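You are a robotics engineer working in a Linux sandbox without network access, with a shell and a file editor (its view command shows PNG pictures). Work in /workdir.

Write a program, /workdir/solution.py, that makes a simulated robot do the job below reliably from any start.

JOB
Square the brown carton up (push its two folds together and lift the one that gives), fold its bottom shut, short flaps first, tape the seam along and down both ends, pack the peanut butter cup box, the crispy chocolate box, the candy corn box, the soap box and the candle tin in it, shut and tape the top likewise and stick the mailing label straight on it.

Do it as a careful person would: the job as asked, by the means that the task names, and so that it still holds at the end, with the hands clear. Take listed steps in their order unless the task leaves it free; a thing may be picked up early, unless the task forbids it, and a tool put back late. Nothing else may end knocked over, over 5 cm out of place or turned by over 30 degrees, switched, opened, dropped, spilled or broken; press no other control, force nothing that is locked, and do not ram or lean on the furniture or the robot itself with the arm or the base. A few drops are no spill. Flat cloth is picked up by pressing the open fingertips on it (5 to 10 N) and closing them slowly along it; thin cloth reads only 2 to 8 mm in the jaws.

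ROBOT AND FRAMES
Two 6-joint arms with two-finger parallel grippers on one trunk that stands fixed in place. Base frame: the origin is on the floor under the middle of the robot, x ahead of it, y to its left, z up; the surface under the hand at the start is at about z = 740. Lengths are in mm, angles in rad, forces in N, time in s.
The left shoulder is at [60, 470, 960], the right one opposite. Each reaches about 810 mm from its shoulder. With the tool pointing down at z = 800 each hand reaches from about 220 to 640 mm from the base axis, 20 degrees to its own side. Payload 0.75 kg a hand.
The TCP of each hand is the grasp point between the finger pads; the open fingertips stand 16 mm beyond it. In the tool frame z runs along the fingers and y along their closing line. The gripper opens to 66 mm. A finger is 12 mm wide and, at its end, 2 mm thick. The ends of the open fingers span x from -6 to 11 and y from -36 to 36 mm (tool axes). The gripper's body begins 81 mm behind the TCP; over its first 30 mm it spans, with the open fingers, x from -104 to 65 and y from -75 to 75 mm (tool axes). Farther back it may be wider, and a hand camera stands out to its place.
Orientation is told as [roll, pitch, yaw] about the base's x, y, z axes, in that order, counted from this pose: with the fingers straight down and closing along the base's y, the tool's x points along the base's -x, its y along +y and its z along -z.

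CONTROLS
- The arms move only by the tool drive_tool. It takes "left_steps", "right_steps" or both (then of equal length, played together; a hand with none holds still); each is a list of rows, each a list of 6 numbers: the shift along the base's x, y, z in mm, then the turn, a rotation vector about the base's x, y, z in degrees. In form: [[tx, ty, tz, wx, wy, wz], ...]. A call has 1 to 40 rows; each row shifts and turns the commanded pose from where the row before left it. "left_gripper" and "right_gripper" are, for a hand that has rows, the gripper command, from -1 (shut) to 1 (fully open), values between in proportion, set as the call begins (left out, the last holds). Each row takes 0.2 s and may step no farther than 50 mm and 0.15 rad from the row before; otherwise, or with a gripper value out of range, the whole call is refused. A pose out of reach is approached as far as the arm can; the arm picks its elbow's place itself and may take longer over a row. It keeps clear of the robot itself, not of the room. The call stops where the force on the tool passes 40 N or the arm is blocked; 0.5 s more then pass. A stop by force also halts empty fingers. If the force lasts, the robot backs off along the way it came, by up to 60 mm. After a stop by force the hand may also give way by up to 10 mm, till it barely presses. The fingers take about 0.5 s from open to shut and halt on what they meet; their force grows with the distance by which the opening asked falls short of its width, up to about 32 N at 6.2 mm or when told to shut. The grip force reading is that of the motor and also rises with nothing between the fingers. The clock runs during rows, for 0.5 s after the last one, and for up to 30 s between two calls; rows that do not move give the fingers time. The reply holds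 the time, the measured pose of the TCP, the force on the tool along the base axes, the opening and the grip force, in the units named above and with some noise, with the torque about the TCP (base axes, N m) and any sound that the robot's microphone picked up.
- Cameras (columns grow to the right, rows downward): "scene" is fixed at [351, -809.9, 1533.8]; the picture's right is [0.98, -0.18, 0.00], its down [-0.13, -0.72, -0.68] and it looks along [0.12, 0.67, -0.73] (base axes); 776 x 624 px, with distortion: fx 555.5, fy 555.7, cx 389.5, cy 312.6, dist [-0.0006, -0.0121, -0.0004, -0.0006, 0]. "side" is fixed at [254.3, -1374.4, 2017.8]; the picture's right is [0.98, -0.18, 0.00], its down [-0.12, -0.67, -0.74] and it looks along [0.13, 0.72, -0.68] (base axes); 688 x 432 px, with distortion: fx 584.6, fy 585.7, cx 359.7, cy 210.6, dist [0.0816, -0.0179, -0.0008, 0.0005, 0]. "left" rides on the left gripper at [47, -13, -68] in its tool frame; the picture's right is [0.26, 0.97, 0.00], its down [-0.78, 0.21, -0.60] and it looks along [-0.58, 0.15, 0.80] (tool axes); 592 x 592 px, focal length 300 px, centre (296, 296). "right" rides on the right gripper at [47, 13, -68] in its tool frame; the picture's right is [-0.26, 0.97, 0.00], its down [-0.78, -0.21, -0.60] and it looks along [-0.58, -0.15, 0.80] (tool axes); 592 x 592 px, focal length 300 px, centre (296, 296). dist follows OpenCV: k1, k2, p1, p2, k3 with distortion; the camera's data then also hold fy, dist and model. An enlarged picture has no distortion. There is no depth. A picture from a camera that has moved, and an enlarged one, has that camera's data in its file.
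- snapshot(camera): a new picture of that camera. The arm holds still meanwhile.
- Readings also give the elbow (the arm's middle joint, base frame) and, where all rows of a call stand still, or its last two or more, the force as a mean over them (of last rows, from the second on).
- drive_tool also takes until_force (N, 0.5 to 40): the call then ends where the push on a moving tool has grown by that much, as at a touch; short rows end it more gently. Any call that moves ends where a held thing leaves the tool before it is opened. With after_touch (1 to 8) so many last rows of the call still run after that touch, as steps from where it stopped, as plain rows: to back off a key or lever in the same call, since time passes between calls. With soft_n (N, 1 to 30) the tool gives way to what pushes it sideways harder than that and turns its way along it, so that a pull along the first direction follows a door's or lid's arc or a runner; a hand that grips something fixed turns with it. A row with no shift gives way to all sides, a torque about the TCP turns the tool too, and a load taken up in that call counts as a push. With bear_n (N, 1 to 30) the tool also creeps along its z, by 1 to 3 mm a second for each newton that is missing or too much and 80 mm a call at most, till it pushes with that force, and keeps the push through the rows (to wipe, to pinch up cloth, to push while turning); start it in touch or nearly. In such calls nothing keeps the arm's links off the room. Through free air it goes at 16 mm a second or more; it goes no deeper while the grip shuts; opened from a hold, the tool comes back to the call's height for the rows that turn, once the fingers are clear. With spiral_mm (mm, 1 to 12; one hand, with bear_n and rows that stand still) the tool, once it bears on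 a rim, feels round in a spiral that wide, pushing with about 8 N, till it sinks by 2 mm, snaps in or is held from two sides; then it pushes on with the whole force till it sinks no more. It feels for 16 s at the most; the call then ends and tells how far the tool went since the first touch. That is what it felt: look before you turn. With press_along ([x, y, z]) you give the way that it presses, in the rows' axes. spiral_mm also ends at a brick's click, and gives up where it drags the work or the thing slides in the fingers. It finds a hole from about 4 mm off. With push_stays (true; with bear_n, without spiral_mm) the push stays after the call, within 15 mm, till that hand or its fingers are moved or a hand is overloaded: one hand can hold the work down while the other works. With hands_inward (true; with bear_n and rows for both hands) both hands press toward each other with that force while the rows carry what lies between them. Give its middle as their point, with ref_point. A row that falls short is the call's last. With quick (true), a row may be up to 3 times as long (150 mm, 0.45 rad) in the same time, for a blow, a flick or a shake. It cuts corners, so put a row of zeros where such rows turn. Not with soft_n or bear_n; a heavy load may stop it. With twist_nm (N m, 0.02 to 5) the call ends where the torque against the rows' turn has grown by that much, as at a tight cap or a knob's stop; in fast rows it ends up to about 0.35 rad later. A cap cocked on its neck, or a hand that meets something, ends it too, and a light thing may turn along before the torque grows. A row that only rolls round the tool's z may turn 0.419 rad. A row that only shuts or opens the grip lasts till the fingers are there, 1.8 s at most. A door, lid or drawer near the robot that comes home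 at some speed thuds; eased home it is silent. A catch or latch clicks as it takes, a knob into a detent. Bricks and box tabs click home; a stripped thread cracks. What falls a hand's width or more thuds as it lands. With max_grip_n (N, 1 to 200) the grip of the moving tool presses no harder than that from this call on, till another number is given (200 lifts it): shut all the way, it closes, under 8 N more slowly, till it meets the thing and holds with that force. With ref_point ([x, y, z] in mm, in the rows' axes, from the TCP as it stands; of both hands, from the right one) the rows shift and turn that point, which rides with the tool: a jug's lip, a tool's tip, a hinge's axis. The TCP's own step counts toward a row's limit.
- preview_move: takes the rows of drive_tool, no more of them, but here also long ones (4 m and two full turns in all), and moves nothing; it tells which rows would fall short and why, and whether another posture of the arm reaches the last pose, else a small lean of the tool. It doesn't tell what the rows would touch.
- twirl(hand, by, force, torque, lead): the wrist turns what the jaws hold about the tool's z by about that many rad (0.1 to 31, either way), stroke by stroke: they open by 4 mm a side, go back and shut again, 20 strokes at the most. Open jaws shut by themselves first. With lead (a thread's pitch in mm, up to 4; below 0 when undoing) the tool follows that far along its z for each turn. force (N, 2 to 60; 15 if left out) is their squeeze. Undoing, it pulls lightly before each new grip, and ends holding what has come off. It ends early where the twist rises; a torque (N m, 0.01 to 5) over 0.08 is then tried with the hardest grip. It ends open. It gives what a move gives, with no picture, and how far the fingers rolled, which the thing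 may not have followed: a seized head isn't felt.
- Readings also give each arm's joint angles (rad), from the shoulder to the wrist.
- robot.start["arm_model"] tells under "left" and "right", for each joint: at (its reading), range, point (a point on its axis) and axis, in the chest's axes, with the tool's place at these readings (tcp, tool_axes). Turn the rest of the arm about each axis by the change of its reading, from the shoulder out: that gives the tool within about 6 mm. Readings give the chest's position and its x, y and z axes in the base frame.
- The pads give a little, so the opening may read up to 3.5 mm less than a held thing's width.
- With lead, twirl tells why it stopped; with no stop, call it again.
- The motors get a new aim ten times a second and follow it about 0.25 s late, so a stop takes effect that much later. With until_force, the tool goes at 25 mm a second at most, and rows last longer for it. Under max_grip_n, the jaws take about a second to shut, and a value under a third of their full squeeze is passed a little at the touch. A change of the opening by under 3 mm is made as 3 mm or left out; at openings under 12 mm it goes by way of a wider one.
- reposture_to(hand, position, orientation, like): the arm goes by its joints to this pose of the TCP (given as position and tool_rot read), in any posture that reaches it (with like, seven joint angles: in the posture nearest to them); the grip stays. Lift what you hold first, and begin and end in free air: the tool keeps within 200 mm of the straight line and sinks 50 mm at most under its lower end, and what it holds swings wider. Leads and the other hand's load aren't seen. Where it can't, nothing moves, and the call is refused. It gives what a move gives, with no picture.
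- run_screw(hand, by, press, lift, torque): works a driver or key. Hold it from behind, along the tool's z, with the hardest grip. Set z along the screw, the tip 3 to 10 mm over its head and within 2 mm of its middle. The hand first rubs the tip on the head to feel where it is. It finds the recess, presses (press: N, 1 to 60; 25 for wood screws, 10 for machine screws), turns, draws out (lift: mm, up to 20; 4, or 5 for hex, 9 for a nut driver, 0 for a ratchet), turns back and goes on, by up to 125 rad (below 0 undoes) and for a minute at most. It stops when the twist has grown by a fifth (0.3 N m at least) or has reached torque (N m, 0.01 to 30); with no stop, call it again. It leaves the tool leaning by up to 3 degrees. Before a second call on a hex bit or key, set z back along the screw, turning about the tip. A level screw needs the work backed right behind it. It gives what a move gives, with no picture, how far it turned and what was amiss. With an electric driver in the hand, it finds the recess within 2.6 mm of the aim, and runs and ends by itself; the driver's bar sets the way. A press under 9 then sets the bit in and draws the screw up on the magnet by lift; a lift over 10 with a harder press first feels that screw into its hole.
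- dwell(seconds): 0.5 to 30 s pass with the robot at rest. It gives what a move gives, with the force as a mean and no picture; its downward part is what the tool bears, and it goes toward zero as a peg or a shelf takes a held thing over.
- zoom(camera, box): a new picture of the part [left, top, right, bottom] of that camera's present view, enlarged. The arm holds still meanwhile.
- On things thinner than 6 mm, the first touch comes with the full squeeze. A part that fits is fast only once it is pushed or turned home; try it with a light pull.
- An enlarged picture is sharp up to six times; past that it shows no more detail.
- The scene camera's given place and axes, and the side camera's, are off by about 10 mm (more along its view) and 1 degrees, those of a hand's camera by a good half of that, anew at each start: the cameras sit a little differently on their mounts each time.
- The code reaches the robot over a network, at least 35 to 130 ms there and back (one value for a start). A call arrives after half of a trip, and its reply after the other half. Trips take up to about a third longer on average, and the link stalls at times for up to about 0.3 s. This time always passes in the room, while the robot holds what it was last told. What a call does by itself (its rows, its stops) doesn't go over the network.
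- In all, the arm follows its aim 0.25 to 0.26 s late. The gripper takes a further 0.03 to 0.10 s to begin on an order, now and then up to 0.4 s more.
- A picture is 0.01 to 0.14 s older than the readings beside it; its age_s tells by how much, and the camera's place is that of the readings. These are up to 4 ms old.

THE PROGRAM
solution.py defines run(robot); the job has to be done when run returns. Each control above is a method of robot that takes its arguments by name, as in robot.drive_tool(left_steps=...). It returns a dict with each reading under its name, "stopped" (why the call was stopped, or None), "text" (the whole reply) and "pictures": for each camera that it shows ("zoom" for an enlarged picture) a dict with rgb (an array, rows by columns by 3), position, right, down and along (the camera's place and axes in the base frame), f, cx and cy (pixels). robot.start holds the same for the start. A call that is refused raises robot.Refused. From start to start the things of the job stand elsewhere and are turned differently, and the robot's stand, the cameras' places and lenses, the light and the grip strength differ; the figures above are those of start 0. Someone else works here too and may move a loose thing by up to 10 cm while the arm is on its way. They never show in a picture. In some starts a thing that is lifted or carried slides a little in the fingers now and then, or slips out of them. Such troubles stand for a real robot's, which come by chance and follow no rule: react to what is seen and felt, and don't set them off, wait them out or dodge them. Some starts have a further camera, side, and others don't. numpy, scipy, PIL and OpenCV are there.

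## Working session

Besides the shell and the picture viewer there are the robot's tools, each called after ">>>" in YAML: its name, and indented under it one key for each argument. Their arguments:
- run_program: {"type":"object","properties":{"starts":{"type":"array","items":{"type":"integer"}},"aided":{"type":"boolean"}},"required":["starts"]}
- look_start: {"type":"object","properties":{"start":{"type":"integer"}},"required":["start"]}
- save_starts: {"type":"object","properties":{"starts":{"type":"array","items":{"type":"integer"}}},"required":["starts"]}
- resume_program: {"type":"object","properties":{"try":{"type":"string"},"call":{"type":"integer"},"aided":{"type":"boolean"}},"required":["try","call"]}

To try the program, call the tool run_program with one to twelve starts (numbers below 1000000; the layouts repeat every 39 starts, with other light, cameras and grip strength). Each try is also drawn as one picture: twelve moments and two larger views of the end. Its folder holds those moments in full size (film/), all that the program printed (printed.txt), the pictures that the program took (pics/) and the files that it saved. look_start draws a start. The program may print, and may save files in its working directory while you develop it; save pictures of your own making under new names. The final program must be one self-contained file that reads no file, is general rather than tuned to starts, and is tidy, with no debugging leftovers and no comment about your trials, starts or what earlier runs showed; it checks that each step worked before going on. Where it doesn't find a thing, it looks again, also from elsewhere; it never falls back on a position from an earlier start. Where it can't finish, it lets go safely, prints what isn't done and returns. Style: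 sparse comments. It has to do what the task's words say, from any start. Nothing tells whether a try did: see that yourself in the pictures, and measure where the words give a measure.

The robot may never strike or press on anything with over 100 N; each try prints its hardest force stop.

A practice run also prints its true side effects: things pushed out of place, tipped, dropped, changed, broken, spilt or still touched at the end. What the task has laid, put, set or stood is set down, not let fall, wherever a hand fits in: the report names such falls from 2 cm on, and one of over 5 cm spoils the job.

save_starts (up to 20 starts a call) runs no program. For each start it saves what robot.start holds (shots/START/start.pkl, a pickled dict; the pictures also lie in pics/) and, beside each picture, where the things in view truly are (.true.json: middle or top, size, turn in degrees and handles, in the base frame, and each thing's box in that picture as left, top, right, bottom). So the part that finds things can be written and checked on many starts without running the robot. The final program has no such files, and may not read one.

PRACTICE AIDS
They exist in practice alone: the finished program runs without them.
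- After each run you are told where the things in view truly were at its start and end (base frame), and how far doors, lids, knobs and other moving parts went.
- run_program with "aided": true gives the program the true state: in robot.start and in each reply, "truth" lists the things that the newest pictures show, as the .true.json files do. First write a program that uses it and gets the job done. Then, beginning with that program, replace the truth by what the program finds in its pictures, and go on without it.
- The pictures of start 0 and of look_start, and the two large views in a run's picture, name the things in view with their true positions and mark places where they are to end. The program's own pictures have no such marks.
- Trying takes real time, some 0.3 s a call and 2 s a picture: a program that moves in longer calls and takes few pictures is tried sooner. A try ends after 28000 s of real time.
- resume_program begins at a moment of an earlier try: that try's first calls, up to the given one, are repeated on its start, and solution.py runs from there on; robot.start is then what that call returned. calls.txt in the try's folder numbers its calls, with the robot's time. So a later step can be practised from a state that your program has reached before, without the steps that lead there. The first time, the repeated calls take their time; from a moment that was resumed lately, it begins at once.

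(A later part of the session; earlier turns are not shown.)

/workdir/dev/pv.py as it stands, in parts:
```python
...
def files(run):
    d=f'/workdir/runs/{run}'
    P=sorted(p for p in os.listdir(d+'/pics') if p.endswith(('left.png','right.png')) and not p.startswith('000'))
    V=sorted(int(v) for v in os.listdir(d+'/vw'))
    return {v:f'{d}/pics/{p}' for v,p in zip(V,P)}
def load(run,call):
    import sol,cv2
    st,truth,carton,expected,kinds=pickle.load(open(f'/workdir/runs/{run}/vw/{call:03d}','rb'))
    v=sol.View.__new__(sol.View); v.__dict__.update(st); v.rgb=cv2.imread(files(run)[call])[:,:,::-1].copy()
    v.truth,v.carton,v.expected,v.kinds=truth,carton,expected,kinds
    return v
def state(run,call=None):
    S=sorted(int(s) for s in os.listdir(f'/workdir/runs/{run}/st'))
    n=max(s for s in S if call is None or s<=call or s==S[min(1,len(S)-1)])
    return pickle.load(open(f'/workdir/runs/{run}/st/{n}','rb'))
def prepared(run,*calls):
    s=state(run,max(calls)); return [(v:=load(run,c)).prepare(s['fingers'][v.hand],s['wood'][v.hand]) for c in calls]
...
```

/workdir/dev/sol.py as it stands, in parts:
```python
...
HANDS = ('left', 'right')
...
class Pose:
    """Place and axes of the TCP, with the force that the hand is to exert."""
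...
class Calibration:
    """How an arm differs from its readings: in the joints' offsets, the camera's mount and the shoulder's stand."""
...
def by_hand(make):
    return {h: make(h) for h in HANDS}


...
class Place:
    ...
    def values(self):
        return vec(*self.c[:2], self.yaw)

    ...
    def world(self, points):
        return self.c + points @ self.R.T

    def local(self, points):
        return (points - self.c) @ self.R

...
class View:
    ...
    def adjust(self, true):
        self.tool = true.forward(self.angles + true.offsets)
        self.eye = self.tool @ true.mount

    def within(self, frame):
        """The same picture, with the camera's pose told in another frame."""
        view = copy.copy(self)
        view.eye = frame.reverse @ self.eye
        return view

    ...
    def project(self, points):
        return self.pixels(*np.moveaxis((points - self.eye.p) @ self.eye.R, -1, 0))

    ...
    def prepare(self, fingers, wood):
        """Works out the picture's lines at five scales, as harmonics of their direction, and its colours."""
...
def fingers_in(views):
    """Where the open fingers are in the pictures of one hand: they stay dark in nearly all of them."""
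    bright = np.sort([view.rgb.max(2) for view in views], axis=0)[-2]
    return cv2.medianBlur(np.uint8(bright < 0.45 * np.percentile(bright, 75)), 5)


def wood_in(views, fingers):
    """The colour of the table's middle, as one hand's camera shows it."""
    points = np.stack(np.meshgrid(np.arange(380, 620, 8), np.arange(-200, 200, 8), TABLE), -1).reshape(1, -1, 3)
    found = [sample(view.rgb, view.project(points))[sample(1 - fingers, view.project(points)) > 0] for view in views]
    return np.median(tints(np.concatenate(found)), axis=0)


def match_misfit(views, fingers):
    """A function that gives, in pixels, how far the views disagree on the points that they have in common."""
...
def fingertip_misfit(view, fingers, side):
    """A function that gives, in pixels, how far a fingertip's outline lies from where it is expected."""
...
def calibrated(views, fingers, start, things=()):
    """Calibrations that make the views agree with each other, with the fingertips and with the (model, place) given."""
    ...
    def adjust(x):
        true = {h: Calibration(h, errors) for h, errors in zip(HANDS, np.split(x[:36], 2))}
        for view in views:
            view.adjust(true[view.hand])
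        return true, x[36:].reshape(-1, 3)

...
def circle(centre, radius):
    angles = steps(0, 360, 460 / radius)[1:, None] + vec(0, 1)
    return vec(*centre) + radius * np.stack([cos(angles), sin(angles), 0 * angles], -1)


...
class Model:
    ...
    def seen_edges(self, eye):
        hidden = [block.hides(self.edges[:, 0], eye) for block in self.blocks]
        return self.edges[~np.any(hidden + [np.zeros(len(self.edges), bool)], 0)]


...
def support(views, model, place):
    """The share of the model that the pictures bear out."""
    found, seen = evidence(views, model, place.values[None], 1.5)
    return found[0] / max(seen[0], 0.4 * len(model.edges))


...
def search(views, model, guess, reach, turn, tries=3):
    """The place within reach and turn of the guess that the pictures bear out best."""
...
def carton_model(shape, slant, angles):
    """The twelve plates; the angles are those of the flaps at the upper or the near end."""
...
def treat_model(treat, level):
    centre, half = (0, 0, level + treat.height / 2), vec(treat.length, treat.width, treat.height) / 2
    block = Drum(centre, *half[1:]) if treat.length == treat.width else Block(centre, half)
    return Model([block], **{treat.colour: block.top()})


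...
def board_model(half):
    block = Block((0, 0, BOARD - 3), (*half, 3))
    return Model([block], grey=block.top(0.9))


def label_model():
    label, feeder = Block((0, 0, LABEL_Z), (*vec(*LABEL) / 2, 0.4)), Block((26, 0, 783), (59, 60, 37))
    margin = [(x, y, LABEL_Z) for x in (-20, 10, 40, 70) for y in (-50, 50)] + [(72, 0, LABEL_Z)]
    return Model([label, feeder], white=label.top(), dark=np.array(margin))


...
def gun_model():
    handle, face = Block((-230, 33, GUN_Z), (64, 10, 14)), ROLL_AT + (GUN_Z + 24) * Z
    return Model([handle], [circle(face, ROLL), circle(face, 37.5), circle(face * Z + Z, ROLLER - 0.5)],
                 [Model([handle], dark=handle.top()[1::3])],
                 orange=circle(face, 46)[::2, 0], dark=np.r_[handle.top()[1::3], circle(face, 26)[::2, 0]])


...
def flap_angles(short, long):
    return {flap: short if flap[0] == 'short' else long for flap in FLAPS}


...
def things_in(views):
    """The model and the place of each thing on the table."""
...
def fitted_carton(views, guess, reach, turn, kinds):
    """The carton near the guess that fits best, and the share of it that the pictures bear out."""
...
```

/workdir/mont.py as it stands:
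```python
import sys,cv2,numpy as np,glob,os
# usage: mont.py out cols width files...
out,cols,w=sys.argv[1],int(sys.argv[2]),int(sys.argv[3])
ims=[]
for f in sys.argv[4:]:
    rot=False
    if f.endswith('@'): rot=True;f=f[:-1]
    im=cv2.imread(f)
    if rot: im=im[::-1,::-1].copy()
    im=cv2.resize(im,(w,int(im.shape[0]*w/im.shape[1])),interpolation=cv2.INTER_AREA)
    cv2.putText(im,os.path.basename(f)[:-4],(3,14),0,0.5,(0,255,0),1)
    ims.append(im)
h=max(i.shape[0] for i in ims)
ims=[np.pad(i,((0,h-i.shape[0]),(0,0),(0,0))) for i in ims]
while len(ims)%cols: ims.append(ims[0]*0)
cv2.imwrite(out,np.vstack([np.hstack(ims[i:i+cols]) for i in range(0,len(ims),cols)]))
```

```bash
cd /workdir && ./py dev/pv.py 125_start236 3 500 26 27 657 658 697 698; sed -n 1,208p src/c3_models.py | sed -n 1,110p
```

```text
# ---------------------------------------------------------------- models, and how they fit the pictures

class Block:
    def __init__(self, centre, half, axes=np.eye(3)):
        self.centre, self.half, self.axes = vec(*centre), vec(*half), axes

    def edges(self):
        """Points along the edges, each with a second one that gives the direction."""
        found = []
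        for k in np.flatnonzero(self.half > 5):
            along = np.roll(vec(1, 0, 0), k) * self.half
            count = int(np.ceil(self.half[k] / 4))
            line = ((np.arange(count) * 2 + 1) / count - 1)[:, None] * along
            corners = np.roll(vec([0, 1, 1], [0, 1, -1], [0, -1, 1], [0, -1, -1]), k, 1) * self.half
            points = (corners[:, None] + line).reshape(-1, 3)
            found.append(np.stack([points, points + unit(along)], 1))
        return self.centre + np.concatenate(found) @ self.axes.T

    def hides(self, points, eye):
        start, way = (eye - self.centre) @ self.axes, (points - eye) @ self.axes + 1e-9
        a, b = (0.3 - self.half - start) / way, (self.half - 0.3 - start) / way
        enters, leaves = np.minimum(a, b).max(1), np.maximum(a, b).min(1)
        return (enters < leaves) & (enters < 1) & (leaves > 0)

    def top(self, share=0.75):
        """Points spread over the upper face."""
        grid = [(x, y, 1) for x in np.linspace(-share, share, 5) for y in np.linspace(-share, share, 3)]
        return self.centre + (np.array(grid) * self.half) @ self.axes.T


def circle(centre, radius):
    angles = steps(0, 360, 460 / radius)[1:, None] + vec(0, 1)
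    return vec(*centre) + radius * np.stack([cos(angles), sin(angles), 0 * angles], -1)


class Drum(Block):
    def __init__(self, centre, radius, half_height):
        super().__init__(centre, (0.75 * radius, 0.75 * radius, half_height))
        self.radius = radius

    def edges(self):
        return np.concatenate([circle(self.centre + s * self.half * Z, self.radius) for s in (1, -1)])


class Model:
    """A thing's blocks, further edges and coloured spots, in its own axes; its parts have to be seen by themselves."""

    def __init__(self, blocks=(), edges=(), parts=(), **spots):
        self.blocks, self.parts, self.spots = blocks, parts, spots
        self.edges = np.concatenate([block.edges() for block in blocks] + list(edges))
        points = self.edges[:, 0]
        self.radius = np.sqrt((points[:, :2] ** 2).sum(1).mean())
        self.length = np.ptp(points[:, 0])
        self.top = vec(*(points.min(0) + points.max(0))[:2] / 2, points[:, 2].max())

    def seen_edges(self, eye):
        hidden = [block.hides(self.edges[:, 0], eye) for block in self.blocks]
        return self.edges[~np.any(hidden + [np.zeros(len(self.edges), bool)], 0)]


def evidence(views, model, places, blur, thin=1):
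    """For each place (x, y, yaw): how many of the model's points the pictures bear out, and how many are in view."""
    found, seen = np.zeros((2, len(places)))
    c, s, zero = cos(places[:, 2]), sin(places[:, 2]), np.zeros(len(places))
    moves = np.array([[c, -s, zero, places[:, 0]], [s, c, zero, places[:, 1]], [zero, zero, zero + 1, zero]])
    for view in views:
        eye = Place(*places.mean(0)).local(view.eye.p)
        camera = np.float32(view.eye.R.T @ (moves.transpose(2, 0, 1) - view.eye.p[:, None] * (0, 0, 0, 1)))

        def pixels(points):
            return view.pixels(*(camera[..., :3] @ np.float32(points.T) + camera[..., 3:]).transpose(1, 0, 2))
        edges = model.seen_edges(eye)[::thin]
        if len(edges):
            at = pixels(edges[:, 0])
            level = int(np.clip(np.log2(blur * view.f / norm(edges[:, 0].mean(0) - eye)) + 0.5, 0, 4))
            found += view.line_at(at, pixels(edges[:, 1]) - at, level).sum(1)
            seen += sample(view.free, at).sum(1)
        for colour, points in model.spots.items():
            weight = max(2, 2 * blur - 2) / thin
            found += weight * view.colour_at(pixels(points), colour).sum(1)
            seen += weight * sample(view.free, pixels(points)).sum(1)
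    return found, seen


def merit(views, model, places, blur, thin=1):
    found, seen = evidence(views, model, np.reshape(places, (-1, 3)), blur, thin)
    return found - 0.2 * seen


def support(views, model, place):
    """The share of the model that the pictures bear out."""
    found, seen = evidence(views, model, place.values[None], 1.5)
    return found[0] / max(seen[0], 0.4 * len(model.edges))


def around(values, reach, turn, step, radius):
    spans = [step * np.arange(-int(r / step), int(r / step) + 1) for r in (reach, reach, np.radians(turn) * radius)]
    return values + np.stack(np.meshgrid(*spans), -1).reshape(-1, 3) * (1, 1, np.degrees(1 / radius))


def refined(views, model, values, step, turning=True):
    while step > 0.4:
        step /= 2
        places = around(values, 2.01 * step, np.degrees(2.01 * step / model.radius) * turning, step, model.radius)
        values = places[merit(views, model, places, max(step, 1)).argmax()]
    return values
```

View /workdir/v/a.png

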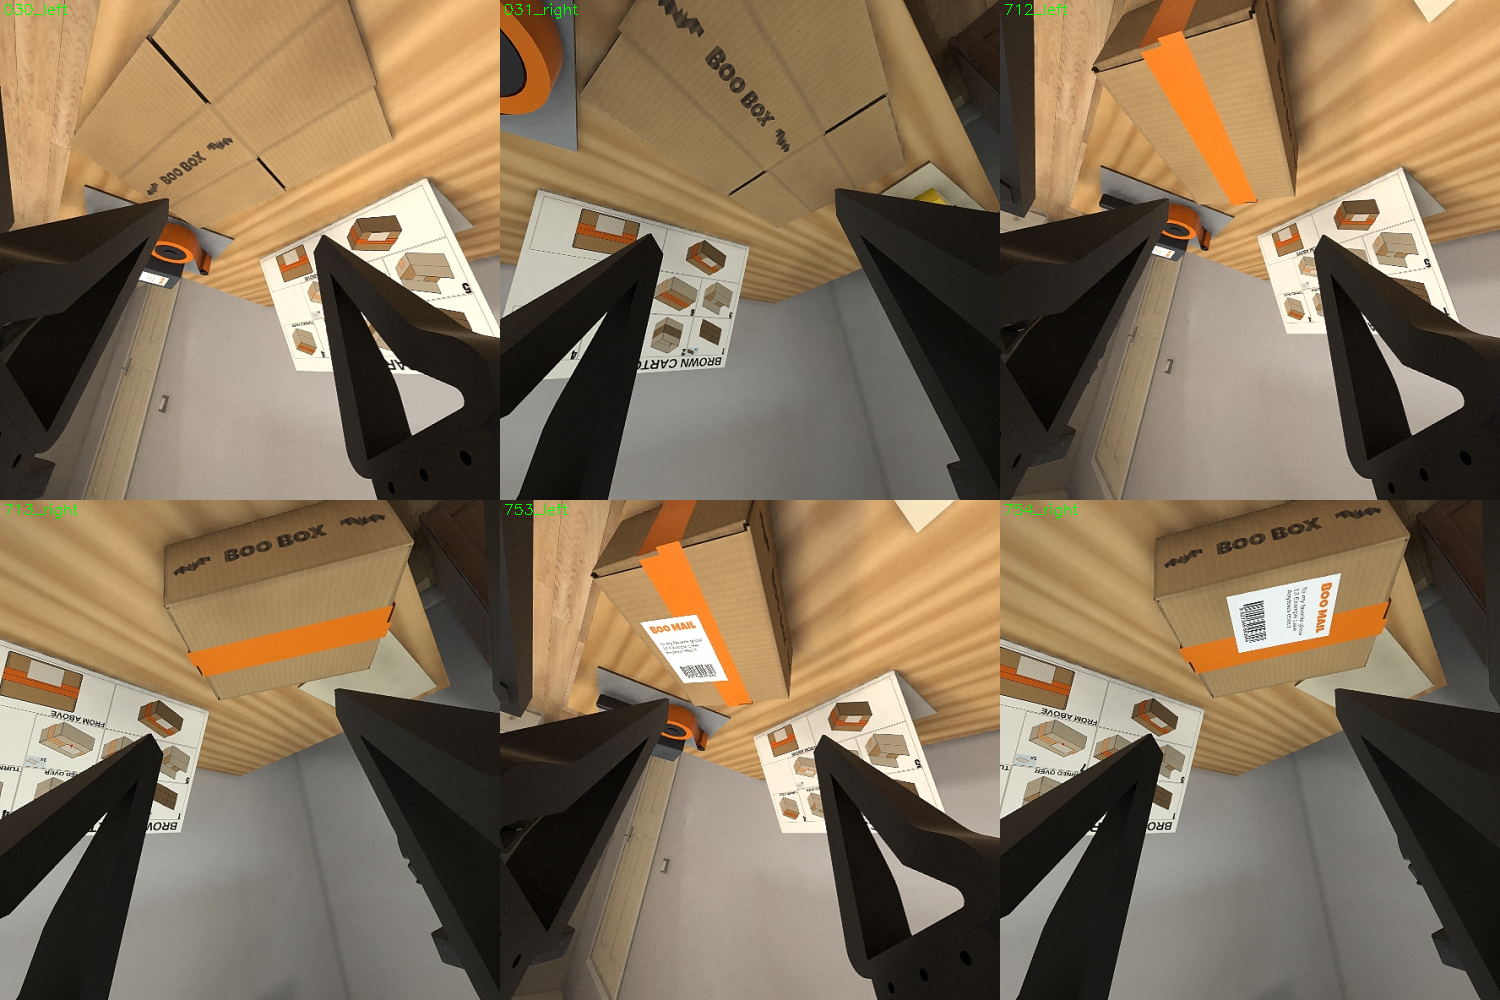

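```bash
cd /workdir && cat > dev/t32.py <<'E'
import sys; sys.path.insert(0,'/workdir/dev')
from sol import *
from pv import *
np.set_printoptions(precision=1, suppress=True, linewidth=220)
run=sys.argv[1]; out=[]
for a in sys.argv[2:]:
    calls=list(map(int,a.split(',')))
    V=prepared(run,*calls); e=V[0].expected
    c,s=fitted_carton(V,e,50,16,V[0].kinds); print(calls,'both',c.place.values,c.slant,round(s,2))
    m=carton_model(c.shape,c.slant,c.angles)
    for v in V:
        p=search([v],m,c.place,20,5); print('   ',v.hand,p.values,round(support([v],m,p),2),'at joint',round(support([v],m,c.place),2))
        im=v.rgb[:,:,::-1].copy(); im=cv2.resize(im,None,fx=2,fy=2)
        for u in v.project(c.place.world(m.seen_edges(c.place.local(v.eye.p))[:,0])): cv2.circle(im,(int(2*u.real+1),int(2*u.imag+1)),1,(255,0,0),-1)
        out.append(im[:620])
cv2.imwrite('/workdir/v/a.png',np.vstack([np.hstack(out[i:i+2]) for i in range(0,len(out),2)]))
st=state(run,100)
for h,a in st['arms'].items(): print(h,a.true.errors)
E
./py dev/t32.py 125_start236 26,27 697,698; sed -n 110,208p src/c3_models.py; sed -n 90,203p src/a_geometry.py | grep -n -A32 "class Calibration"
```

```text
[26, 27] both [425.1 -83.3 -11.2] 4 0.34
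    left [425.4 -83.3 -11.3] 0.34 at joint 0.34
    right [423.9 -77.4 -11.3] 0.24 at joint 0.15
[697, 698] both [396.  -20.2  54.9] 92 0.24
    left [399.4 -27.4  56.6] 0.23 at joint 0.12
    right [398.5 -16.7  56. ] 0.17 at joint 0.15
left [-1.1 -1.1  0.3  0.9  2.1 -0.6  2.6 -0.1 -1.8  0.4 -0.3  0.6  0.1  0.3  0.4  0.1  0.6  0.4]
right [-0.5 -0.6 -1.7  1.5 -0.3  1.5  0.1  0.5  1.   0.2 -0.   0.1 -0.1 -0.3 -0.3  0.3  0.5 -0.2]

def search(views, model, guess, reach, turn, tries=3):
    """The place within reach and turn of the guess that the pictures bear out best."""
    step = np.clip(reach / 4, 4, 10)
    places = around(guess.values, reach, turn, step, model.radius)
    parts = np.array_split(places, len(places) // 3000 + 1)
    merits = np.concatenate([merit(views, model, part, 0.8 * step, 1 + len(model.edges) // 150) for part in parts])
    results = []
    for _ in range(tries):
        best = places[merits.argmax()]
        results.append(refined(views, model, best, step, turn > 0))
        merits[norm((places - best) * (1, 1, np.radians(model.radius)), axis=1) < 2.5 * step] = -np.inf
    best = Place(*max(results, key=lambda values: merit(views, model, values, 1)[0]))
    slid = np.array([best.moved(*shift).values for d in range(-18, 19) for shift in ((d, 0), (0, d))])
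    return Place(*refined(views, model, slid[merit(views, model, slid, 1).argmax()], 1, turn > 0))


def best_value(views, make, place, values, blur):
    """The value for which the model that is made from it fits best."""
    return max(values, key=lambda value: merit(views, make(value), place.values, blur)[0])


def best_pose(views, model, make, values):
    """The values, within 15 of those given, for which the model fits best at the pose that is made from them."""
    offsets = np.array(list(itertools.product(range(-2, 3), repeat=len(values))))
    for step in (4, 2, 1, 0.5):
        values = max(values + step * offsets,
                     key=lambda v: merit([view.within(make(*v)) for view in views], model, ZERO, max(step, 1))[0])
    return values, support([view.within(make(*values)) for view in views], model, Place(0, 0, 0))


FLAPS = list(itertools.product(('short', 'long'), HANDS))


def carton_model(shape, slant, angles):
    """The twelve plates; the angles are those of the flaps at the upper or the near end."""
    standing, blocks = shape in RIM, []
    turn = np.eye(3) if standing else rot(Y, -90)
    centre = Z * (RIM[shape] - HALF_DEPTH if standing else TABLE + 4 + 85 * sin(slant))
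    skew, other_end = vec(sin(slant), -cos(slant), 0), 90 * (shape in ('on its side', 'upright'))
    for kind, hand in FLAPS:
        s = SIDE[hand]
        along, middle, outward, half, hinge = ((Y, 85 * s * skew, s * X, 120, HALF_DEPTH) if kind == 'long' else
                                               (skew, 120 * s * Y, s * cross(Z, skew), 85, HALF_DEPTH - 4))
        middle = middle + SKIN * outward
        plates = [(middle, Z, half, HALF_DEPTH)]
        for end, angle in ((1, angles[kind, hand]), (-1, other_end)):
            way = end * cos(angle) * Z - sin(angle) * outward
            plates.append((middle + end * hinge * Z + FLAP / 2 * way, way, half - 2, FLAP / 2))
        for at, way, width, length in plates:
            axes = np.column_stack([along, way, cross(along, way)])
            blocks.append(Block(centre + turn @ at, (width, length, SKIN), turn @ axes))
    return Model(blocks)


def treat_model(treat, level):
    centre, half = (0, 0, level + treat.height / 2), vec(treat.length, treat.width, treat.height) / 2
    block = Drum(centre, *half[1:]) if treat.length == treat.width else Block(centre, half)
    return Model([block], **{treat.colour: block.top()})


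def treat_turn(treat):
    """How far to either side a search has to turn it."""
    return 90 * (treat.length > treat.width)


def board_model(half):
    block = Block((0, 0, BOARD - 3), (*half, 3))
    return Model([block], grey=block.top(0.9))


def label_model():
    label, feeder = Block((0, 0, LABEL_Z), (*vec(*LABEL) / 2, 0.4)), Block((26, 0, 783), (59, 60, 37))
    margin = [(x, y, LABEL_Z) for x in (-20, 10, 40, 70) for y in (-50, 50)] + [(72, 0, LABEL_Z)]
    return Model([label, feeder], white=label.top(), dark=np.array(margin))


def table_edge_model(x, flat):
    """The stretches of an edge at that distance which the flat carton leaves uncovered."""
    line = np.split(Block((0, 0, TABLE), (0, 480, 0)).edges(), 4)[0]
    return Model(edges=[line[flat.gap((HALF_OPEN, HALF_FLAT), line[:, 0] + x * X) > 8]])


def gun_model():
    handle, face = Block((-230, 33, GUN_Z), (64, 10, 14)), ROLL_AT + (GUN_Z + 24) * Z
    return Model([handle], [circle(face, ROLL), circle(face, 37.5), circle(face * Z + Z, ROLLER - 0.5)],
                 [Model([handle], dark=handle.top()[1::3])],
                 orange=circle(face, 46)[::2, 0], dark=np.r_[handle.top()[1::3], circle(face, 26)[::2, 0]])


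def held_gun_model():
    blocks = [Drum(ROLL_AT, ROLL, 24), Drum(ZERO, ROLLER, 24), Block((-230, 33, 0), (64, 10, 14))]
    tape = np.concatenate([circle(ROLL_AT + z * Z, 50)[::4, 0] for z in (-19, 19)])
    return Model(blocks, [circle(ROLL_AT + 24 * Z, 37.5)], orange=tape)


def stuck_label_model(z):
    label = Block((0, 0, z), (*vec(*LABEL) / 2, 0.4))
    return Model([label], white=label.top(0.9))
98:class Calibration:
99-    """How an arm differs from its readings: in the joints' offsets, the camera's mount and the shoulder's stand."""
100-    SPREAD = np.r_[np.radians([1.2, 0.3, 0.3, 3, 1.5, 2]),
101-                   5, 4, 6, np.radians([0.4] * 3),
102-                   4, 4, 3, np.radians([0.4] * 3)]
103-
104-    def __init__(self, hand, errors=np.zeros(18)):
105-        self.hand, self.errors = hand, errors
106-        self.offsets, mount_shift, mount_turn, shift, turn = np.split(errors * self.SPREAD, [6, 9, 12, 15])
107-        self.mount = Pose(MOUNT_AT[hand] + mount_shift, from_rotvec(mount_turn) @ MOUNT_AXES[hand])
108-        self.stand = placed(SHOULDER[hand] + shift, from_rotvec(turn), point=SHOULDER[hand])
109-
110-    def forward(self, q):
111-        return self.stand @ forward(self.hand, q)
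112-
113-    def inverse(self, pose, near=None):
114-        return inverse(self.hand, self.stand.reverse @ pose, near)
```

View /workdir/v/a.png

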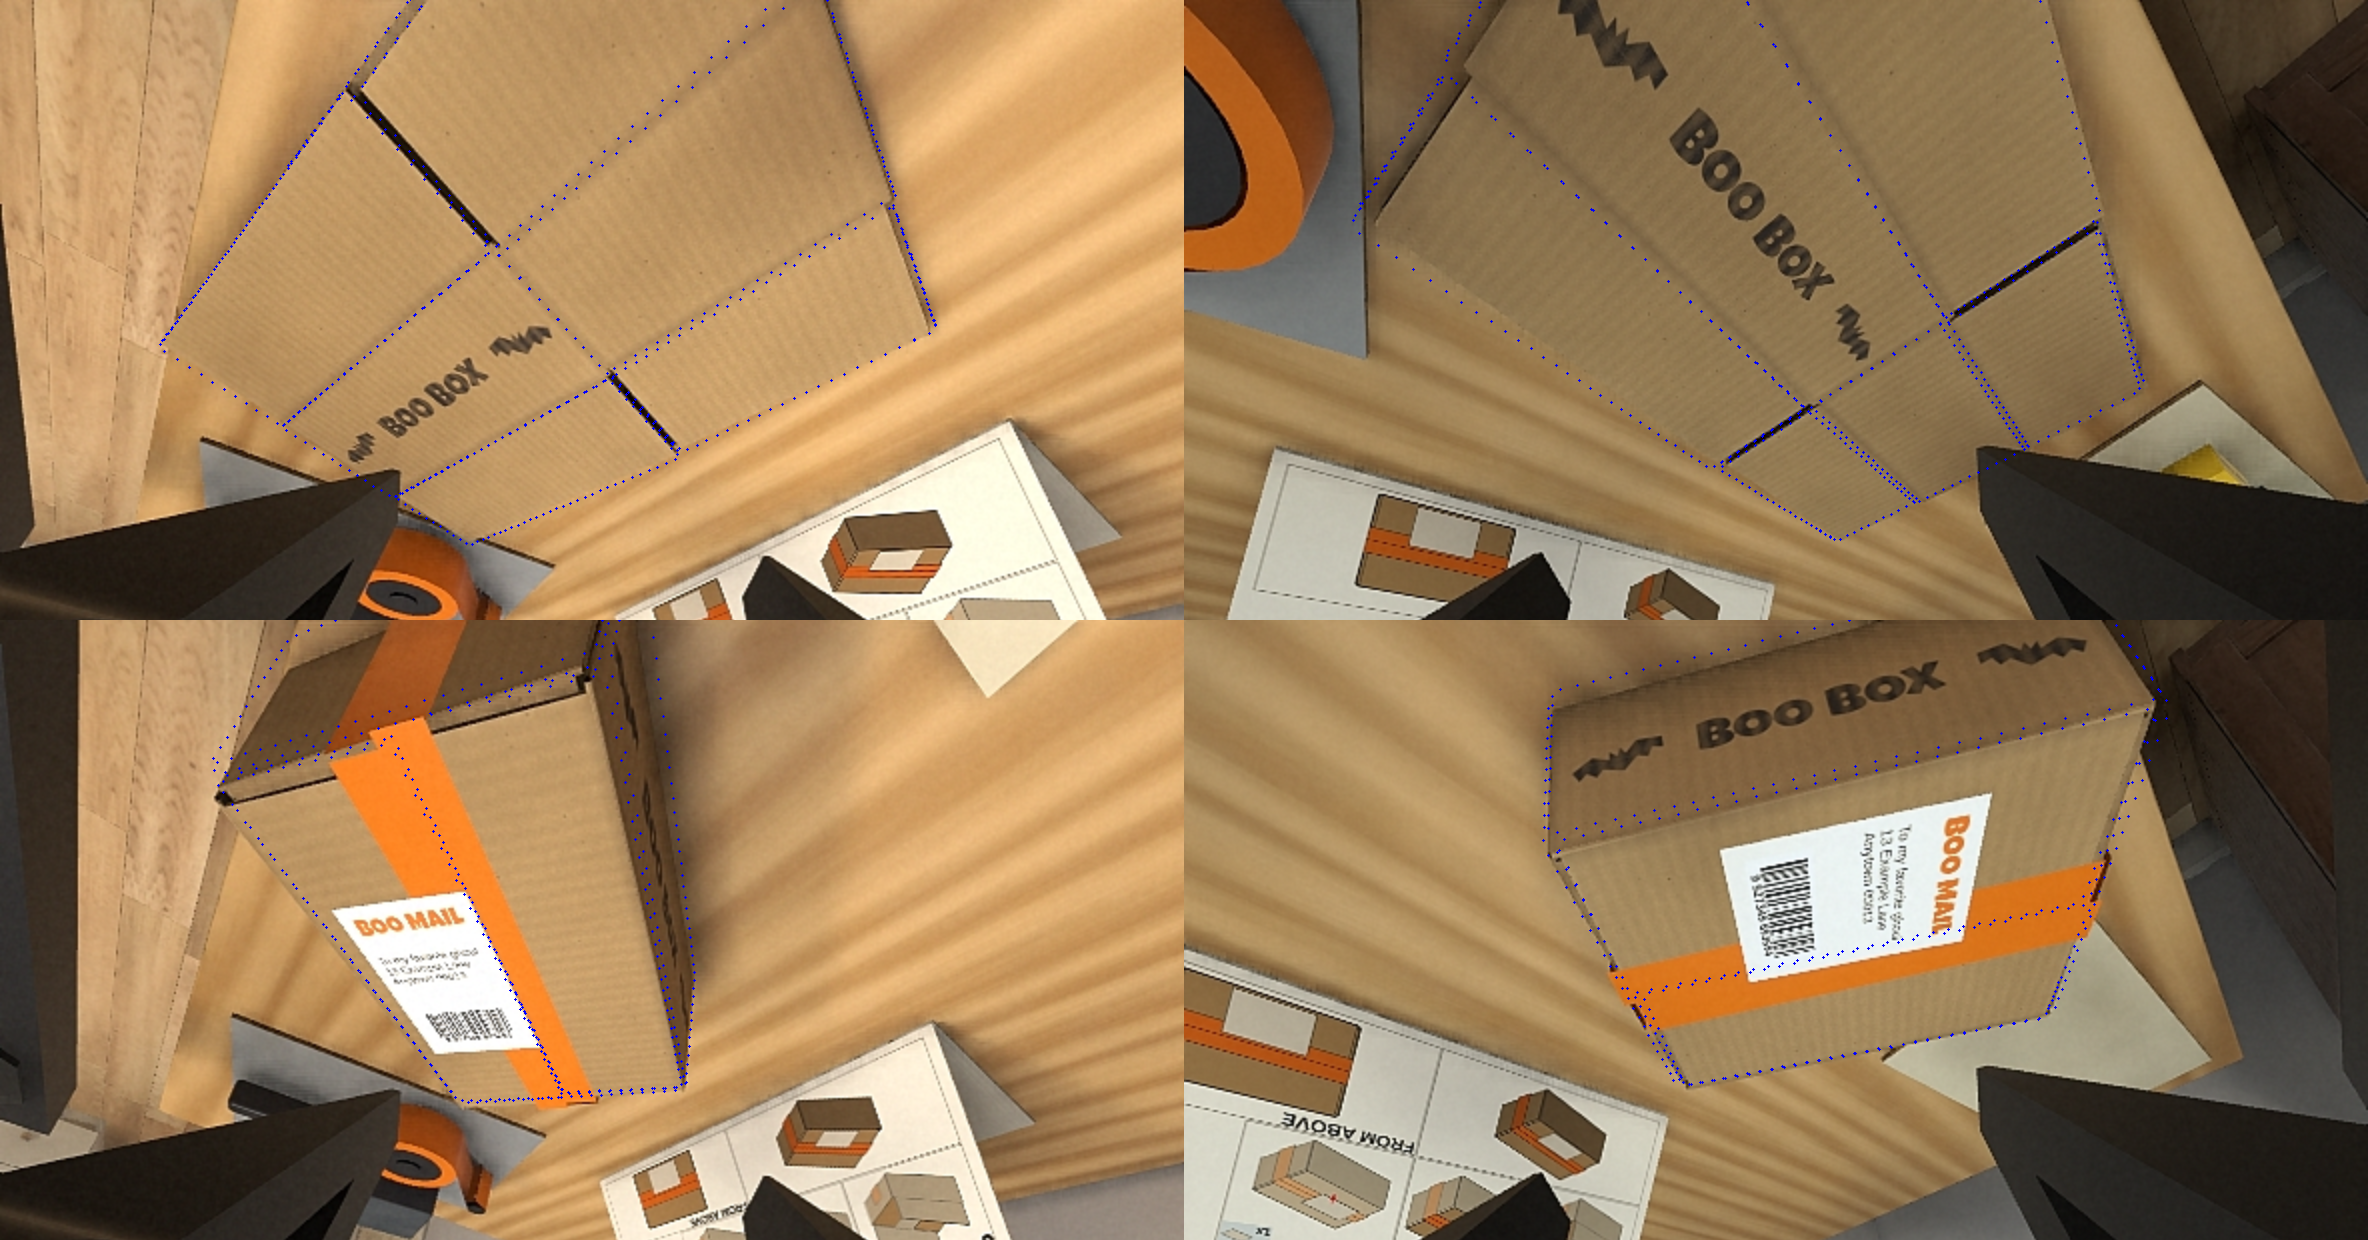

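```bash
cd /workdir && cat > dev/t33.py <<'E'
import sys,time; sys.path.insert(0,'/workdir/dev')
from sol import *
import sol
from pv import *
np.set_printoptions(precision=1, suppress=True, linewidth=220)
def survey_views(run):
    calls=list(files(run))[:14]; V=[load(run,c) for c in calls]
    for v in V: v.adjust(Calibration(v.hand))
    return V
if __name__=='__main__':
    run=sys.argv[1]; V=survey_views(run)
    own=by_hand(lambda h:[v for v in V if v.hand==h]); fingers=by_hand(lambda h:fingers_in(own[h]))
    mm=match_misfit(V,fingers)
    def show(tag,true):
        print(tag,'matches',len(mm()),(abs(mm())<1).sum(),(abs(mm())<.5).sum())
        for h in HANDS: print('  ',h,true[h].errors,'tips',[fingertip_misfit(own[h][0],fingers[h],s)() for s in(1,-1)])
    true=calibrated(V,fingers,by_hand(Calibration)); show('first',true)
    wood=by_hand(lambda h:wood_in(own[h],fingers[h]))
    things=things_in([v.prepare(fingers[v.hand],wood[v.hand]) for v in V])
    def sup():
        o=''
        for name,(m,p) in things.items():
            W=[v for v in V if name=='carton' or v.hand==('left' if p.c[1]>0 else 'right')]
            p=search(W,m,p,8,2,1); o+=f'{name[:6]} {support(W,m,p):.2f} '
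        print('   ',o)
    sup()
    for k in range(3):
        true=calibrated(V,fingers,true,things.values()); show('second',true); sup()
        things={n:(m,search(V,m,p,8,2,1)) for n,(m,p) in things.items()}
    ims=[]
    for h in HANDS:
        im=own[h][0].rgb[:,:,::-1].copy(); im[fingers[h]>0]=im[fingers[h]>0]//2+np.uint8([0,100,0]); ims.append(im)
    cv2.imwrite('/workdir/v/a.png',np.hstack(ims))
E
time ./py dev/t33.py 125_start236; ./py dev/t33.py 125_start235 | head -12; ./py dev/t33.py 125_start236 >/dev/null
```

```text
first matches 1773 817 658
   left [-1.1 -0.5  0.1  1.   2.2 -0.5  2.5 -0.  -1.5  0.5 -0.4  0.6  0.1 -0.1  0.1 -0.4 -0.3  0.4] tips [array([-0.2,  0.4, -0.1, -0.6]), array([-0.5, -0.1,  0.7,  0.5])]
   right [-0.6 -0.7 -1.4  1.5 -0.3  1.4  0.1  0.5  1.  -0.  -0.4  0.1 -0.1  0.1 -0.1  0.2  0.3 -0.2] tips [array([-0.5,  0.3,  0.1,  0.1]), array([-0.2,  0.1, -0.3, -0.2])]
    carton 0.26 peanut 0.54 crispy 0.47 candy  0.61 soap b 0.63 candle 0.53 treat  0.49 tape g 0.77 label 0.52 tool b 0.60 
second matches 1773 847 648
   left [-1.1 -1.1  0.3  0.9  2.1 -0.6  2.6 -0.1 -1.8  0.4 -0.4  0.6  0.1  0.3  0.4  0.1  0.6  0.4] tips [array([ 1.2,  1.5,  0.2, -1.1]), array([-1.3, -0.1,  1.5,  1.8])]
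   right [-0.5 -0.6 -1.7  1.5 -0.3  1.5  0.1  0.5  1.   0.2 -0.   0.1 -0.1 -0.3 -0.3  0.3  0.5 -0.2] tips [array([-0.9,  0.2,  0.2,  0.5]), array([ 0.2,  0.3, -0.4, -0.5])]
    carton 0.34 peanut 0.59 crispy 0.51 candy  0.64 soap b 0.68 candle 0.54 treat  0.52 tape g 0.84 label 0.60 tool b 0.71 
second matches 1773 841 628
   left [-1.1 -1.1  0.3  0.9  2.1 -0.6  2.6 -0.1 -1.8  0.5 -0.1  0.6  0.1  0.4  0.4  0.4  0.3  0.4] tips [array([ 1.5,  1.8,  0.4, -1.1]), array([-1.2, -0. ,  1.6,  1.9])]
   right [-0.5 -0.8 -1.8  1.5 -0.3  1.5  0.1  0.6  1.1  0.3 -0.1  0.1 -0.1 -0.4 -0.4  0.3  0.7 -0.2] tips [array([-0.8,  0.2,  0.2,  0.4]), array([ 0.2,  0.2, -0.5, -0.6])]
    carton 0.38 peanut 0.60 crispy 0.51 candy  0.64 soap b 0.68 candle 0.54 treat  0.53 tape g 0.85 label 0.60 tool b 0.71 
second matches 1773 828 605
   left [-1.1 -0.8  0.2  0.9  2.1 -0.6  2.6 -0.1 -1.8  0.4 -0.   0.6  0.1  0.4  0.3  0.8 -0.2  0.4] tips [array([ 1.5,  1.8,  0.4, -1. ]), array([-1.3,  0. ,  1.7,  2.1])]
   right [-0.6 -0.7 -2.   1.5 -0.3  1.5  0.1  0.6  1.   0.3 -0.1  0.2 -0.1 -0.4 -0.4  0.4  0.8 -0.2] tips [array([-0.8,  0.2,  0.1,  0.4]), array([ 0.1,  0.2, -0.4, -0.4])]
    carton 0.40 peanut 0.61 crispy 0.50 candy  0.63 soap b 0.67 candle 0.55 treat  0.54 tape g 0.86 label 0.60 tool b 0.71 
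first matches 2490 1162 1043
   left [-0.1 -0.7 -0.9 -0.2  1.5 -0.3 -1.8 -0.   1.1  0.7 -0.9  1.2  0.1 -0.1  0.  -0.2  0.2  0. ] tips [array([ 0.3, -0.7, -0.1, -0.3]), array([-0.1,  0.6,  0.3, -0.7])]
   right [ 0.3 -0.3 -0.6 -0.2  0.3  0.1  0.7 -0.8 -0.8  0.2  0.1  0.4 -0.1  0.1 -0.   0.1 -0.2  0.1] tips [array([-0.7,  0.3, -0.1, -0.2]), array([ 0.1,  0.2, -0.1, -0.6])]
    carton 0.43 peanut 0.61 crispy 0.72 candy  0.72 soap b 0.65 candle 0.74 treat  0.63 tape g 0.83 label 0.69 tool b 0.68 
second matches 2490 1162 1046
   left [-0.1 -0.9 -1.1 -0.2  1.6 -0.3 -1.8 -0.   1.1  0.6 -1.1  1.2  0.1 -0.1  0.1 -0.1  1.   0. ] tips [array([ 0.5, -0.5,  0.1, -0.2]), array([-0. ,  0.6,  0.2, -0.9])]
   right [ 0.3 -0.2 -0.9 -0.2  0.3  0.   0.7 -0.8 -0.8  0.2  0.3  0.5 -0.1  0.1 -0.1 -0.   0.4  0.1] tips [array([-0.7,  0.3, -0.1, -0.3]), array([-0.1,  0.2,  0.1, -0.4])]
    carton 0.44 peanut 0.63 crispy 0.72 candy  0.72 soap b 0.69 candle 0.73 treat  0.71 tape g 0.87 label 0.74 tool b 0.70 
second matches 2490 1163 1049
   left [-0.1 -1.1 -1.1 -0.2  1.6 -0.3 -1.8 -0.   1.1  0.6 -1.1  1.2  0.1 -0.1  0.1 -0.1  1.1  0. ] tips [array([ 0.4, -0.6,  0.1, -0.2]), array([ 0.1,  0.6,  0.2, -0.9])]
   right [ 0.3 -0.2 -1.  -0.2  0.3  0.   0.7 -0.8 -0.8  0.2  0.2  0.5 -0.1  0.1 -0.1 -0.   0.5  0.1] tips [array([-0.6,  0.3, -0.1, -0.3]), array([-0.1,  0.2,  0.1, -0.3])]
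    carton 0.44 peanut 0.63 crispy 0.72 candy  0.71 soap b 0.69 candle 0.73 treat  0.72 tape g 0.87 label 0.73 tool b 0.70 
real	1m14.028s
user	1m19.489s
sys	0m2.214s
```

View /workdir/v/a.png

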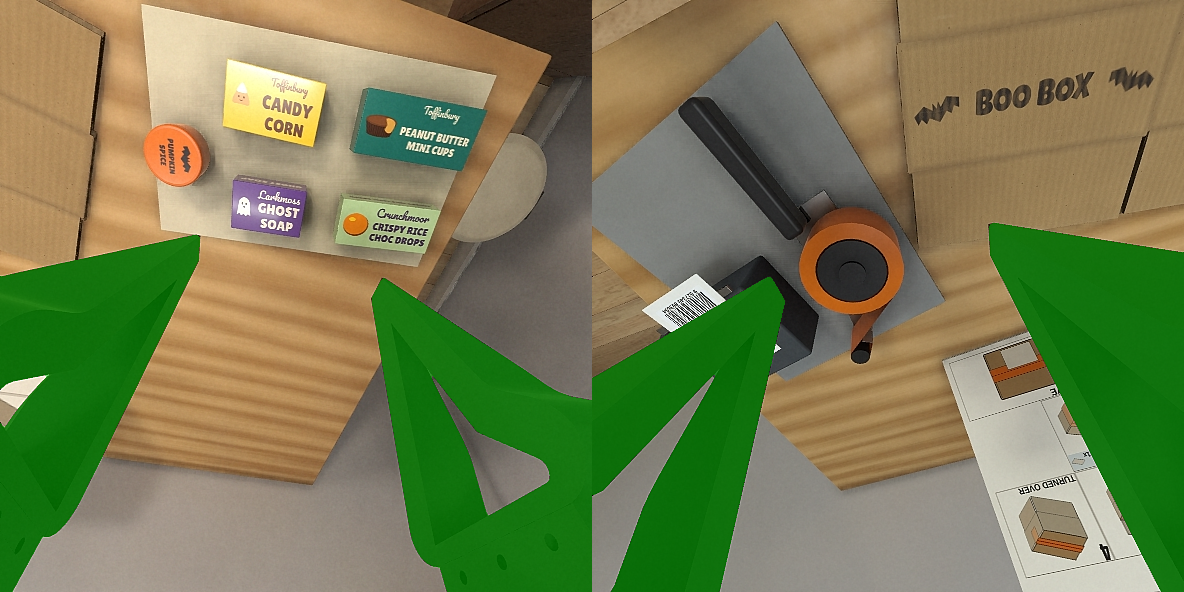

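```bash
cd /workdir && sed -n 90,203p src/a_geometry.py; cat runs/125_start236/pics/004_left.json 2>/dev/null | head -c 700; ls runs/125_start236/pics | head -12
```

```text
    @property
    def reverse(self):
        return Pose(-self.p @ self.R, self.R.T)

    def back(self, distance):
        return Pose(self.p - distance * self.R[:, 2], self.R)


TIP = vec(4, 0, 16)


def placed(p, R, F=ZERO, point=TIP):
    """The pose that puts a point of the tool at p."""
    return Pose(p - R @ point, R, F)


# ---------------------------------------------------------------- arm model

SHOULDER = {h: vec(60, 470 * SIDE[h], 960) for h in HANDS}
MIRROR = {'left': vec(-1, 1, 1, -1, 1, -1), 'right': np.ones(6)}
LOWEST = vec(-3.054, -1.815, 0.035, -3.054, -1.833, -3.054)
HIGHEST = vec(3.054, 1.222, 3.107, 3.054, 2.199, 3.054)
UPPER_ARM, FOREARM, WRIST, REACH = vec(60, 0, 300), 300, 200, 590
STIFFNESS = vec(70, 300, 230, 60, 100, 8) * 1e3
FRICTION = vec(3, 1.5, 5.5, 3.5, 4.3, 3.5) / 1e3
GEAR_LOSS = vec(0.3, 0.6, 0.6, 0.3, 0.3, 0.3)
SAG = vec(0, 39, 19, 86, 20, 0) / 1e6


def chain(hand, q):
    """TCP, tool axes, and a point and the direction of each joint's axis."""
    q = q * MIRROR[hand]
    frames = [np.eye(3)]
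    for axis, angle in zip((Z, Y, Y, Z, Y, Z), q):
        frames.append(frames[-1] @ from_rotvec(axis * angle))
    shoulder = SHOULDER[hand]
    elbow = shoulder + frames[2] @ UPPER_ARM
    wrist = elbow + FOREARM * frames[3][:, 2]
    axes = np.array([frame[:, k] for frame, k in zip(frames[1:], (2, 1, 1, 2, 1, 2))]) * MIRROR[hand][:, None]
    return wrist + WRIST * frames[6][:, 2], frames[6], np.array([shoulder, shoulder, elbow, wrist, wrist, wrist]), axes


def forward(hand, q):
    return Pose(*chain(hand, q)[:2])


def stretch(hand, pose):
    return norm(pose.at(-WRIST * Z) - SHOULDER[hand])


def inverse(hand, pose, near=None):
    """Joint angles, in the wrist posture nearest to the given ones; out of reach the arm is straight."""
    w = pose.at(-WRIST * Z) - SHOULDER[hand]
    upper = norm(UPPER_ARM)
    d = np.clip(norm(w), 60, upper + FOREARM - 0.5)
    slope = np.arctan2(np.hypot(w[0], w[1]), w[2])
    q1 = np.arctan2(w[1], w[0])
    q2 = slope - np.arccos((upper ** 2 + d * d - FOREARM ** 2) / (2 * upper * d)) - np.arctan2(*UPPER_ARM[::2])
    q3 = slope + np.arccos((FOREARM ** 2 + d * d - upper ** 2) / (2 * FOREARM * d)) - q2
    M = (from_rotvec(Z * q1) @ from_rotvec(Y * (q2 + q3))).T @ pose.R
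    postures = [MIRROR[hand] * vec(q1, q2, q3, np.arctan2(s * M[1, 2], s * M[0, 2]),
                                   s * np.arccos(np.clip(M[2, 2], -1, 1)), np.arctan2(s * M[2, 1], -s * M[2, 0]))
                for s in (1, -1)]
    if near is None:
        return postures[0]
    for q in postures:
        q[3::2] += 2 * np.pi * np.round((near - q)[3::2] / (2 * np.pi))
    return min(postures, key=lambda q: np.abs(q - near).sum())


def joint_room(q):
    return min((q - LOWEST).min(), (HIGHEST - q).min())


def deflection(hand, q, loads):
    """How far the soft joints give under the arm's own weight and under (force, tool point) loads."""
    p, R, points, axes = chain(hand, q)
    weights = np.array([points[3]] * 3 + [p - 100 * R[:, 2]] * 3)
    total = -SAG * np.cross(axes, weights - points)[:, 2]
    for force, point in loads:
        total += np.cross(axes, p + R @ point - points) @ force / STIFFNESS
    return total


def shoulder_moment(hand, q, loads=()):
    """The weight that the shoulder has to lift, in kg m."""
    p, R, points, axes = chain(hand, q)
    masses = [(1.16, points[2]), (0.55, points[3]), (1.12, p - 100 * R[:, 2])]
    masses += [(-force[2] / 9.81, p + R @ point) for force, point in loads]
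    return sum(mass * cross(point - points[1], -Z) @ axes[1] for mass, point in masses) / 1000


MOUNT_AT = {h: vec(47.55, -12.6 * SIDE[h], -67.77) for h in HANDS}
MOUNT_AXES = {h: Rotation.from_matrix([[0.2561 * s, -0.7757, -0.5768], [0.9666, 0.2055 * s, 0.1528 * s],
                                       [0, -0.5967, 0.8025]]).as_matrix() for h, s in SIDE.items()}


class Calibration:
    """How an arm differs from its readings: in the joints' offsets, the camera's mount and the shoulder's stand."""
    SPREAD = np.r_[np.radians([1.2, 0.3, 0.3, 3, 1.5, 2]),
                   5, 4, 6, np.radians([0.4] * 3),
                   4, 4, 3, np.radians([0.4] * 3)]

    def __init__(self, hand, errors=np.zeros(18)):
        self.hand, self.errors = hand, errors
        self.offsets, mount_shift, mount_turn, shift, turn = np.split(errors * self.SPREAD, [6, 9, 12, 15])
        self.mount = Pose(MOUNT_AT[hand] + mount_shift, from_rotvec(mount_turn) @ MOUNT_AXES[hand])
        self.stand = placed(SHOULDER[hand] + shift, from_rotvec(turn), point=SHOULDER[hand])

    def forward(self, q):
        return self.stand @ forward(self.hand, q)

    def inverse(self, pose, near=None):
        return inverse(self.hand, self.stand.reverse @ pose, near)
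{"position": [357.0, 317.6, 1070.3], "right": [-0.2531, 0.9674, 0.0033], "down": [0.7781, 0.2016, 0.595], "along": [0.575, 0.1532, -0.8037], "f": 299.6, "cx": 296.0, "cy": 296.0, "age_s": 0.112}000_left.json
000_left.png
000_right.json
000_right.png
000_scene.json
000_scene.png
000_side.json
000_side.png
004_left.json
004_left.png
005_right.json
005_right.png
```

>>> save_starts:
  starts: [236]

```text
shots/236: start.pkl, pics/000_scene.true.json, pics/000_right.true.json, pics/000_left.true.json, pics/000_side.true.json
```

```bash
cd /workdir && cat > dev/t34.py <<'E'
import sys,pickle,glob; sys.path.insert(0,'/workdir/dev')
import numpy as np
np.set_printoptions(precision=1, suppress=True, linewidth=220)
rows=[]
for d in glob.glob('/workdir/shots/*/start.pkl'):
    s=pickle.load(open(d,'rb')); p=s['pictures']
    rows.append([int(d.split('/')[-2]),*s['chest position'],p['left']['f'],p['right']['f'],p['left']['cx'],p['right']['cx'],p['left']['cy'],len(p['left']),len(p['right'])])
rows=np.array(sorted(rows)); print(rows[-4:]); print(rows.min(0)); print(rows.max(0))
s=pickle.load(open('/workdir/shots/236/start.pkl','rb')); print({k:v for k,v in s['pictures']['left'].items() if k!='rgb'}); print(s['chest axes'])
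E
./py dev/t34.py
cat > dev/t35.py <<'E'
import sys,time; sys.path.insert(0,'/workdir/dev')
from t33 import *
run=sys.argv[1]; V=survey_views(run)
own=by_hand(lambda h:[v for v in V if v.hand==h]); fingers=by_hand(lambda h:fingers_in(own[h]))
st=state(run,100); true=by_hand(lambda h:st['arms'][h].true); B=st['bench']
for v in V: v.adjust(true[v.hand]); v.prepare(fingers[v.hand],st['wood'][v.hand])
# heights at which things fit best, per hand
things={t.name:(treat_model(t,BOARD),p) for t,p in B.treats.items()}
things.update(carton=(carton_model('flat',2,flap_angles(0,0)),st['carton'].place),tb=(board_model(TREAT_BOARD),B.boards[1][0]),gun=(gun_model(),B.gun),label=(label_model(),B.label),toolb=(board_model(TOOL_BOARD),B.boards[0][0]))
for n,(m,p) in things.items():
  for h in HANDS:
    if n!='carton' and h!=('left' if p.c[1]>0 else 'right'): continue
    o=[]
    for dz in range(-14,15,2):
        W=[v.within(Pose(vec(0,0,dz),np.eye(3))) for v in own[h]]
        q=search(W,m,p,8,2,1); o.append((support(W,m,q),dz,q.values))
    b=max(o,key=lambda x:x[0]); print(n[:8],h,'best dz',b[1],'s%.2f'%b[0],'at0 %.2f'%o[7][0],b[2])
E
./py dev/t35.py 125_start236
```

```text
[[ 37.    0.3   0.  959.9 299.6 299.6 296.  296.  296.    9.    9. ]
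 [ 38.    0.    0.  959.9 299.6 299.6 296.  296.  296.    9.    9. ]
 [ 39.   -0.    0.1 960.1 299.6 299.6 296.  296.  296.    9.    9. ]
 [236.    0.1  -0.  960.  299.6 299.6 296.  296.  296.    9.    9. ]]
[  0.   -0.2  -0.2 959.8 299.6 299.6 296.  296.  296.    9.    9. ]
[236.    0.3   0.2 960.2 299.6 299.6 296.  296.  296.    9.    9. ]
{'position': array([ 304.8,  218.6, 1143.8]), 'right': array([-0.3,  1. ,  0. ]), 'down': array([0.8, 0.2, 0.6]), 'along': array([ 0.6,  0.2, -0.8]), 'f': 299.6, 'cx': 296.0, 'cy': 296.0, 'age_s': 0.084}
[[1.0, 0.0, 0.0], [0.0, 1.0, 0.0], [0.0, 0.0, 1.0]]
peanut b left best dz 0 s0.59 at0 0.59 [329.9 434.8  96.3]
crispy c left best dz 2 s0.51 at0 0.51 [421.4 444.2  98.3]
candy co left best dz 0 s0.64 at0 0.64 [344.9 301.8 -87. ]
soap box left best dz 2 s0.68 at0 0.68 [435.6 316.7 -83.8]
candle t left best dz -8 s0.04 at0 0.02 [529.8 220.5 106.8]
carton left best dz -8 s0.12 at0 0.12 [366.1 -78.9  -1.5]
carton right best dz -2 s0.07 at0 0.04 [362.1 -82.   -1.5]
tb left best dz 0 s0.52 at0 0.52 [385.3 347.6 -83.6]
gun right best dz 2 s0.86 at0 0.84 [ 609.6 -411.8   11.5]
label right best dz 2 s0.61 at0 0.60 [ 495.  -529.2   11.3]
toolb right best dz 0 s0.71 at0 0.71 [ 476.4 -458.1   11.4]
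```

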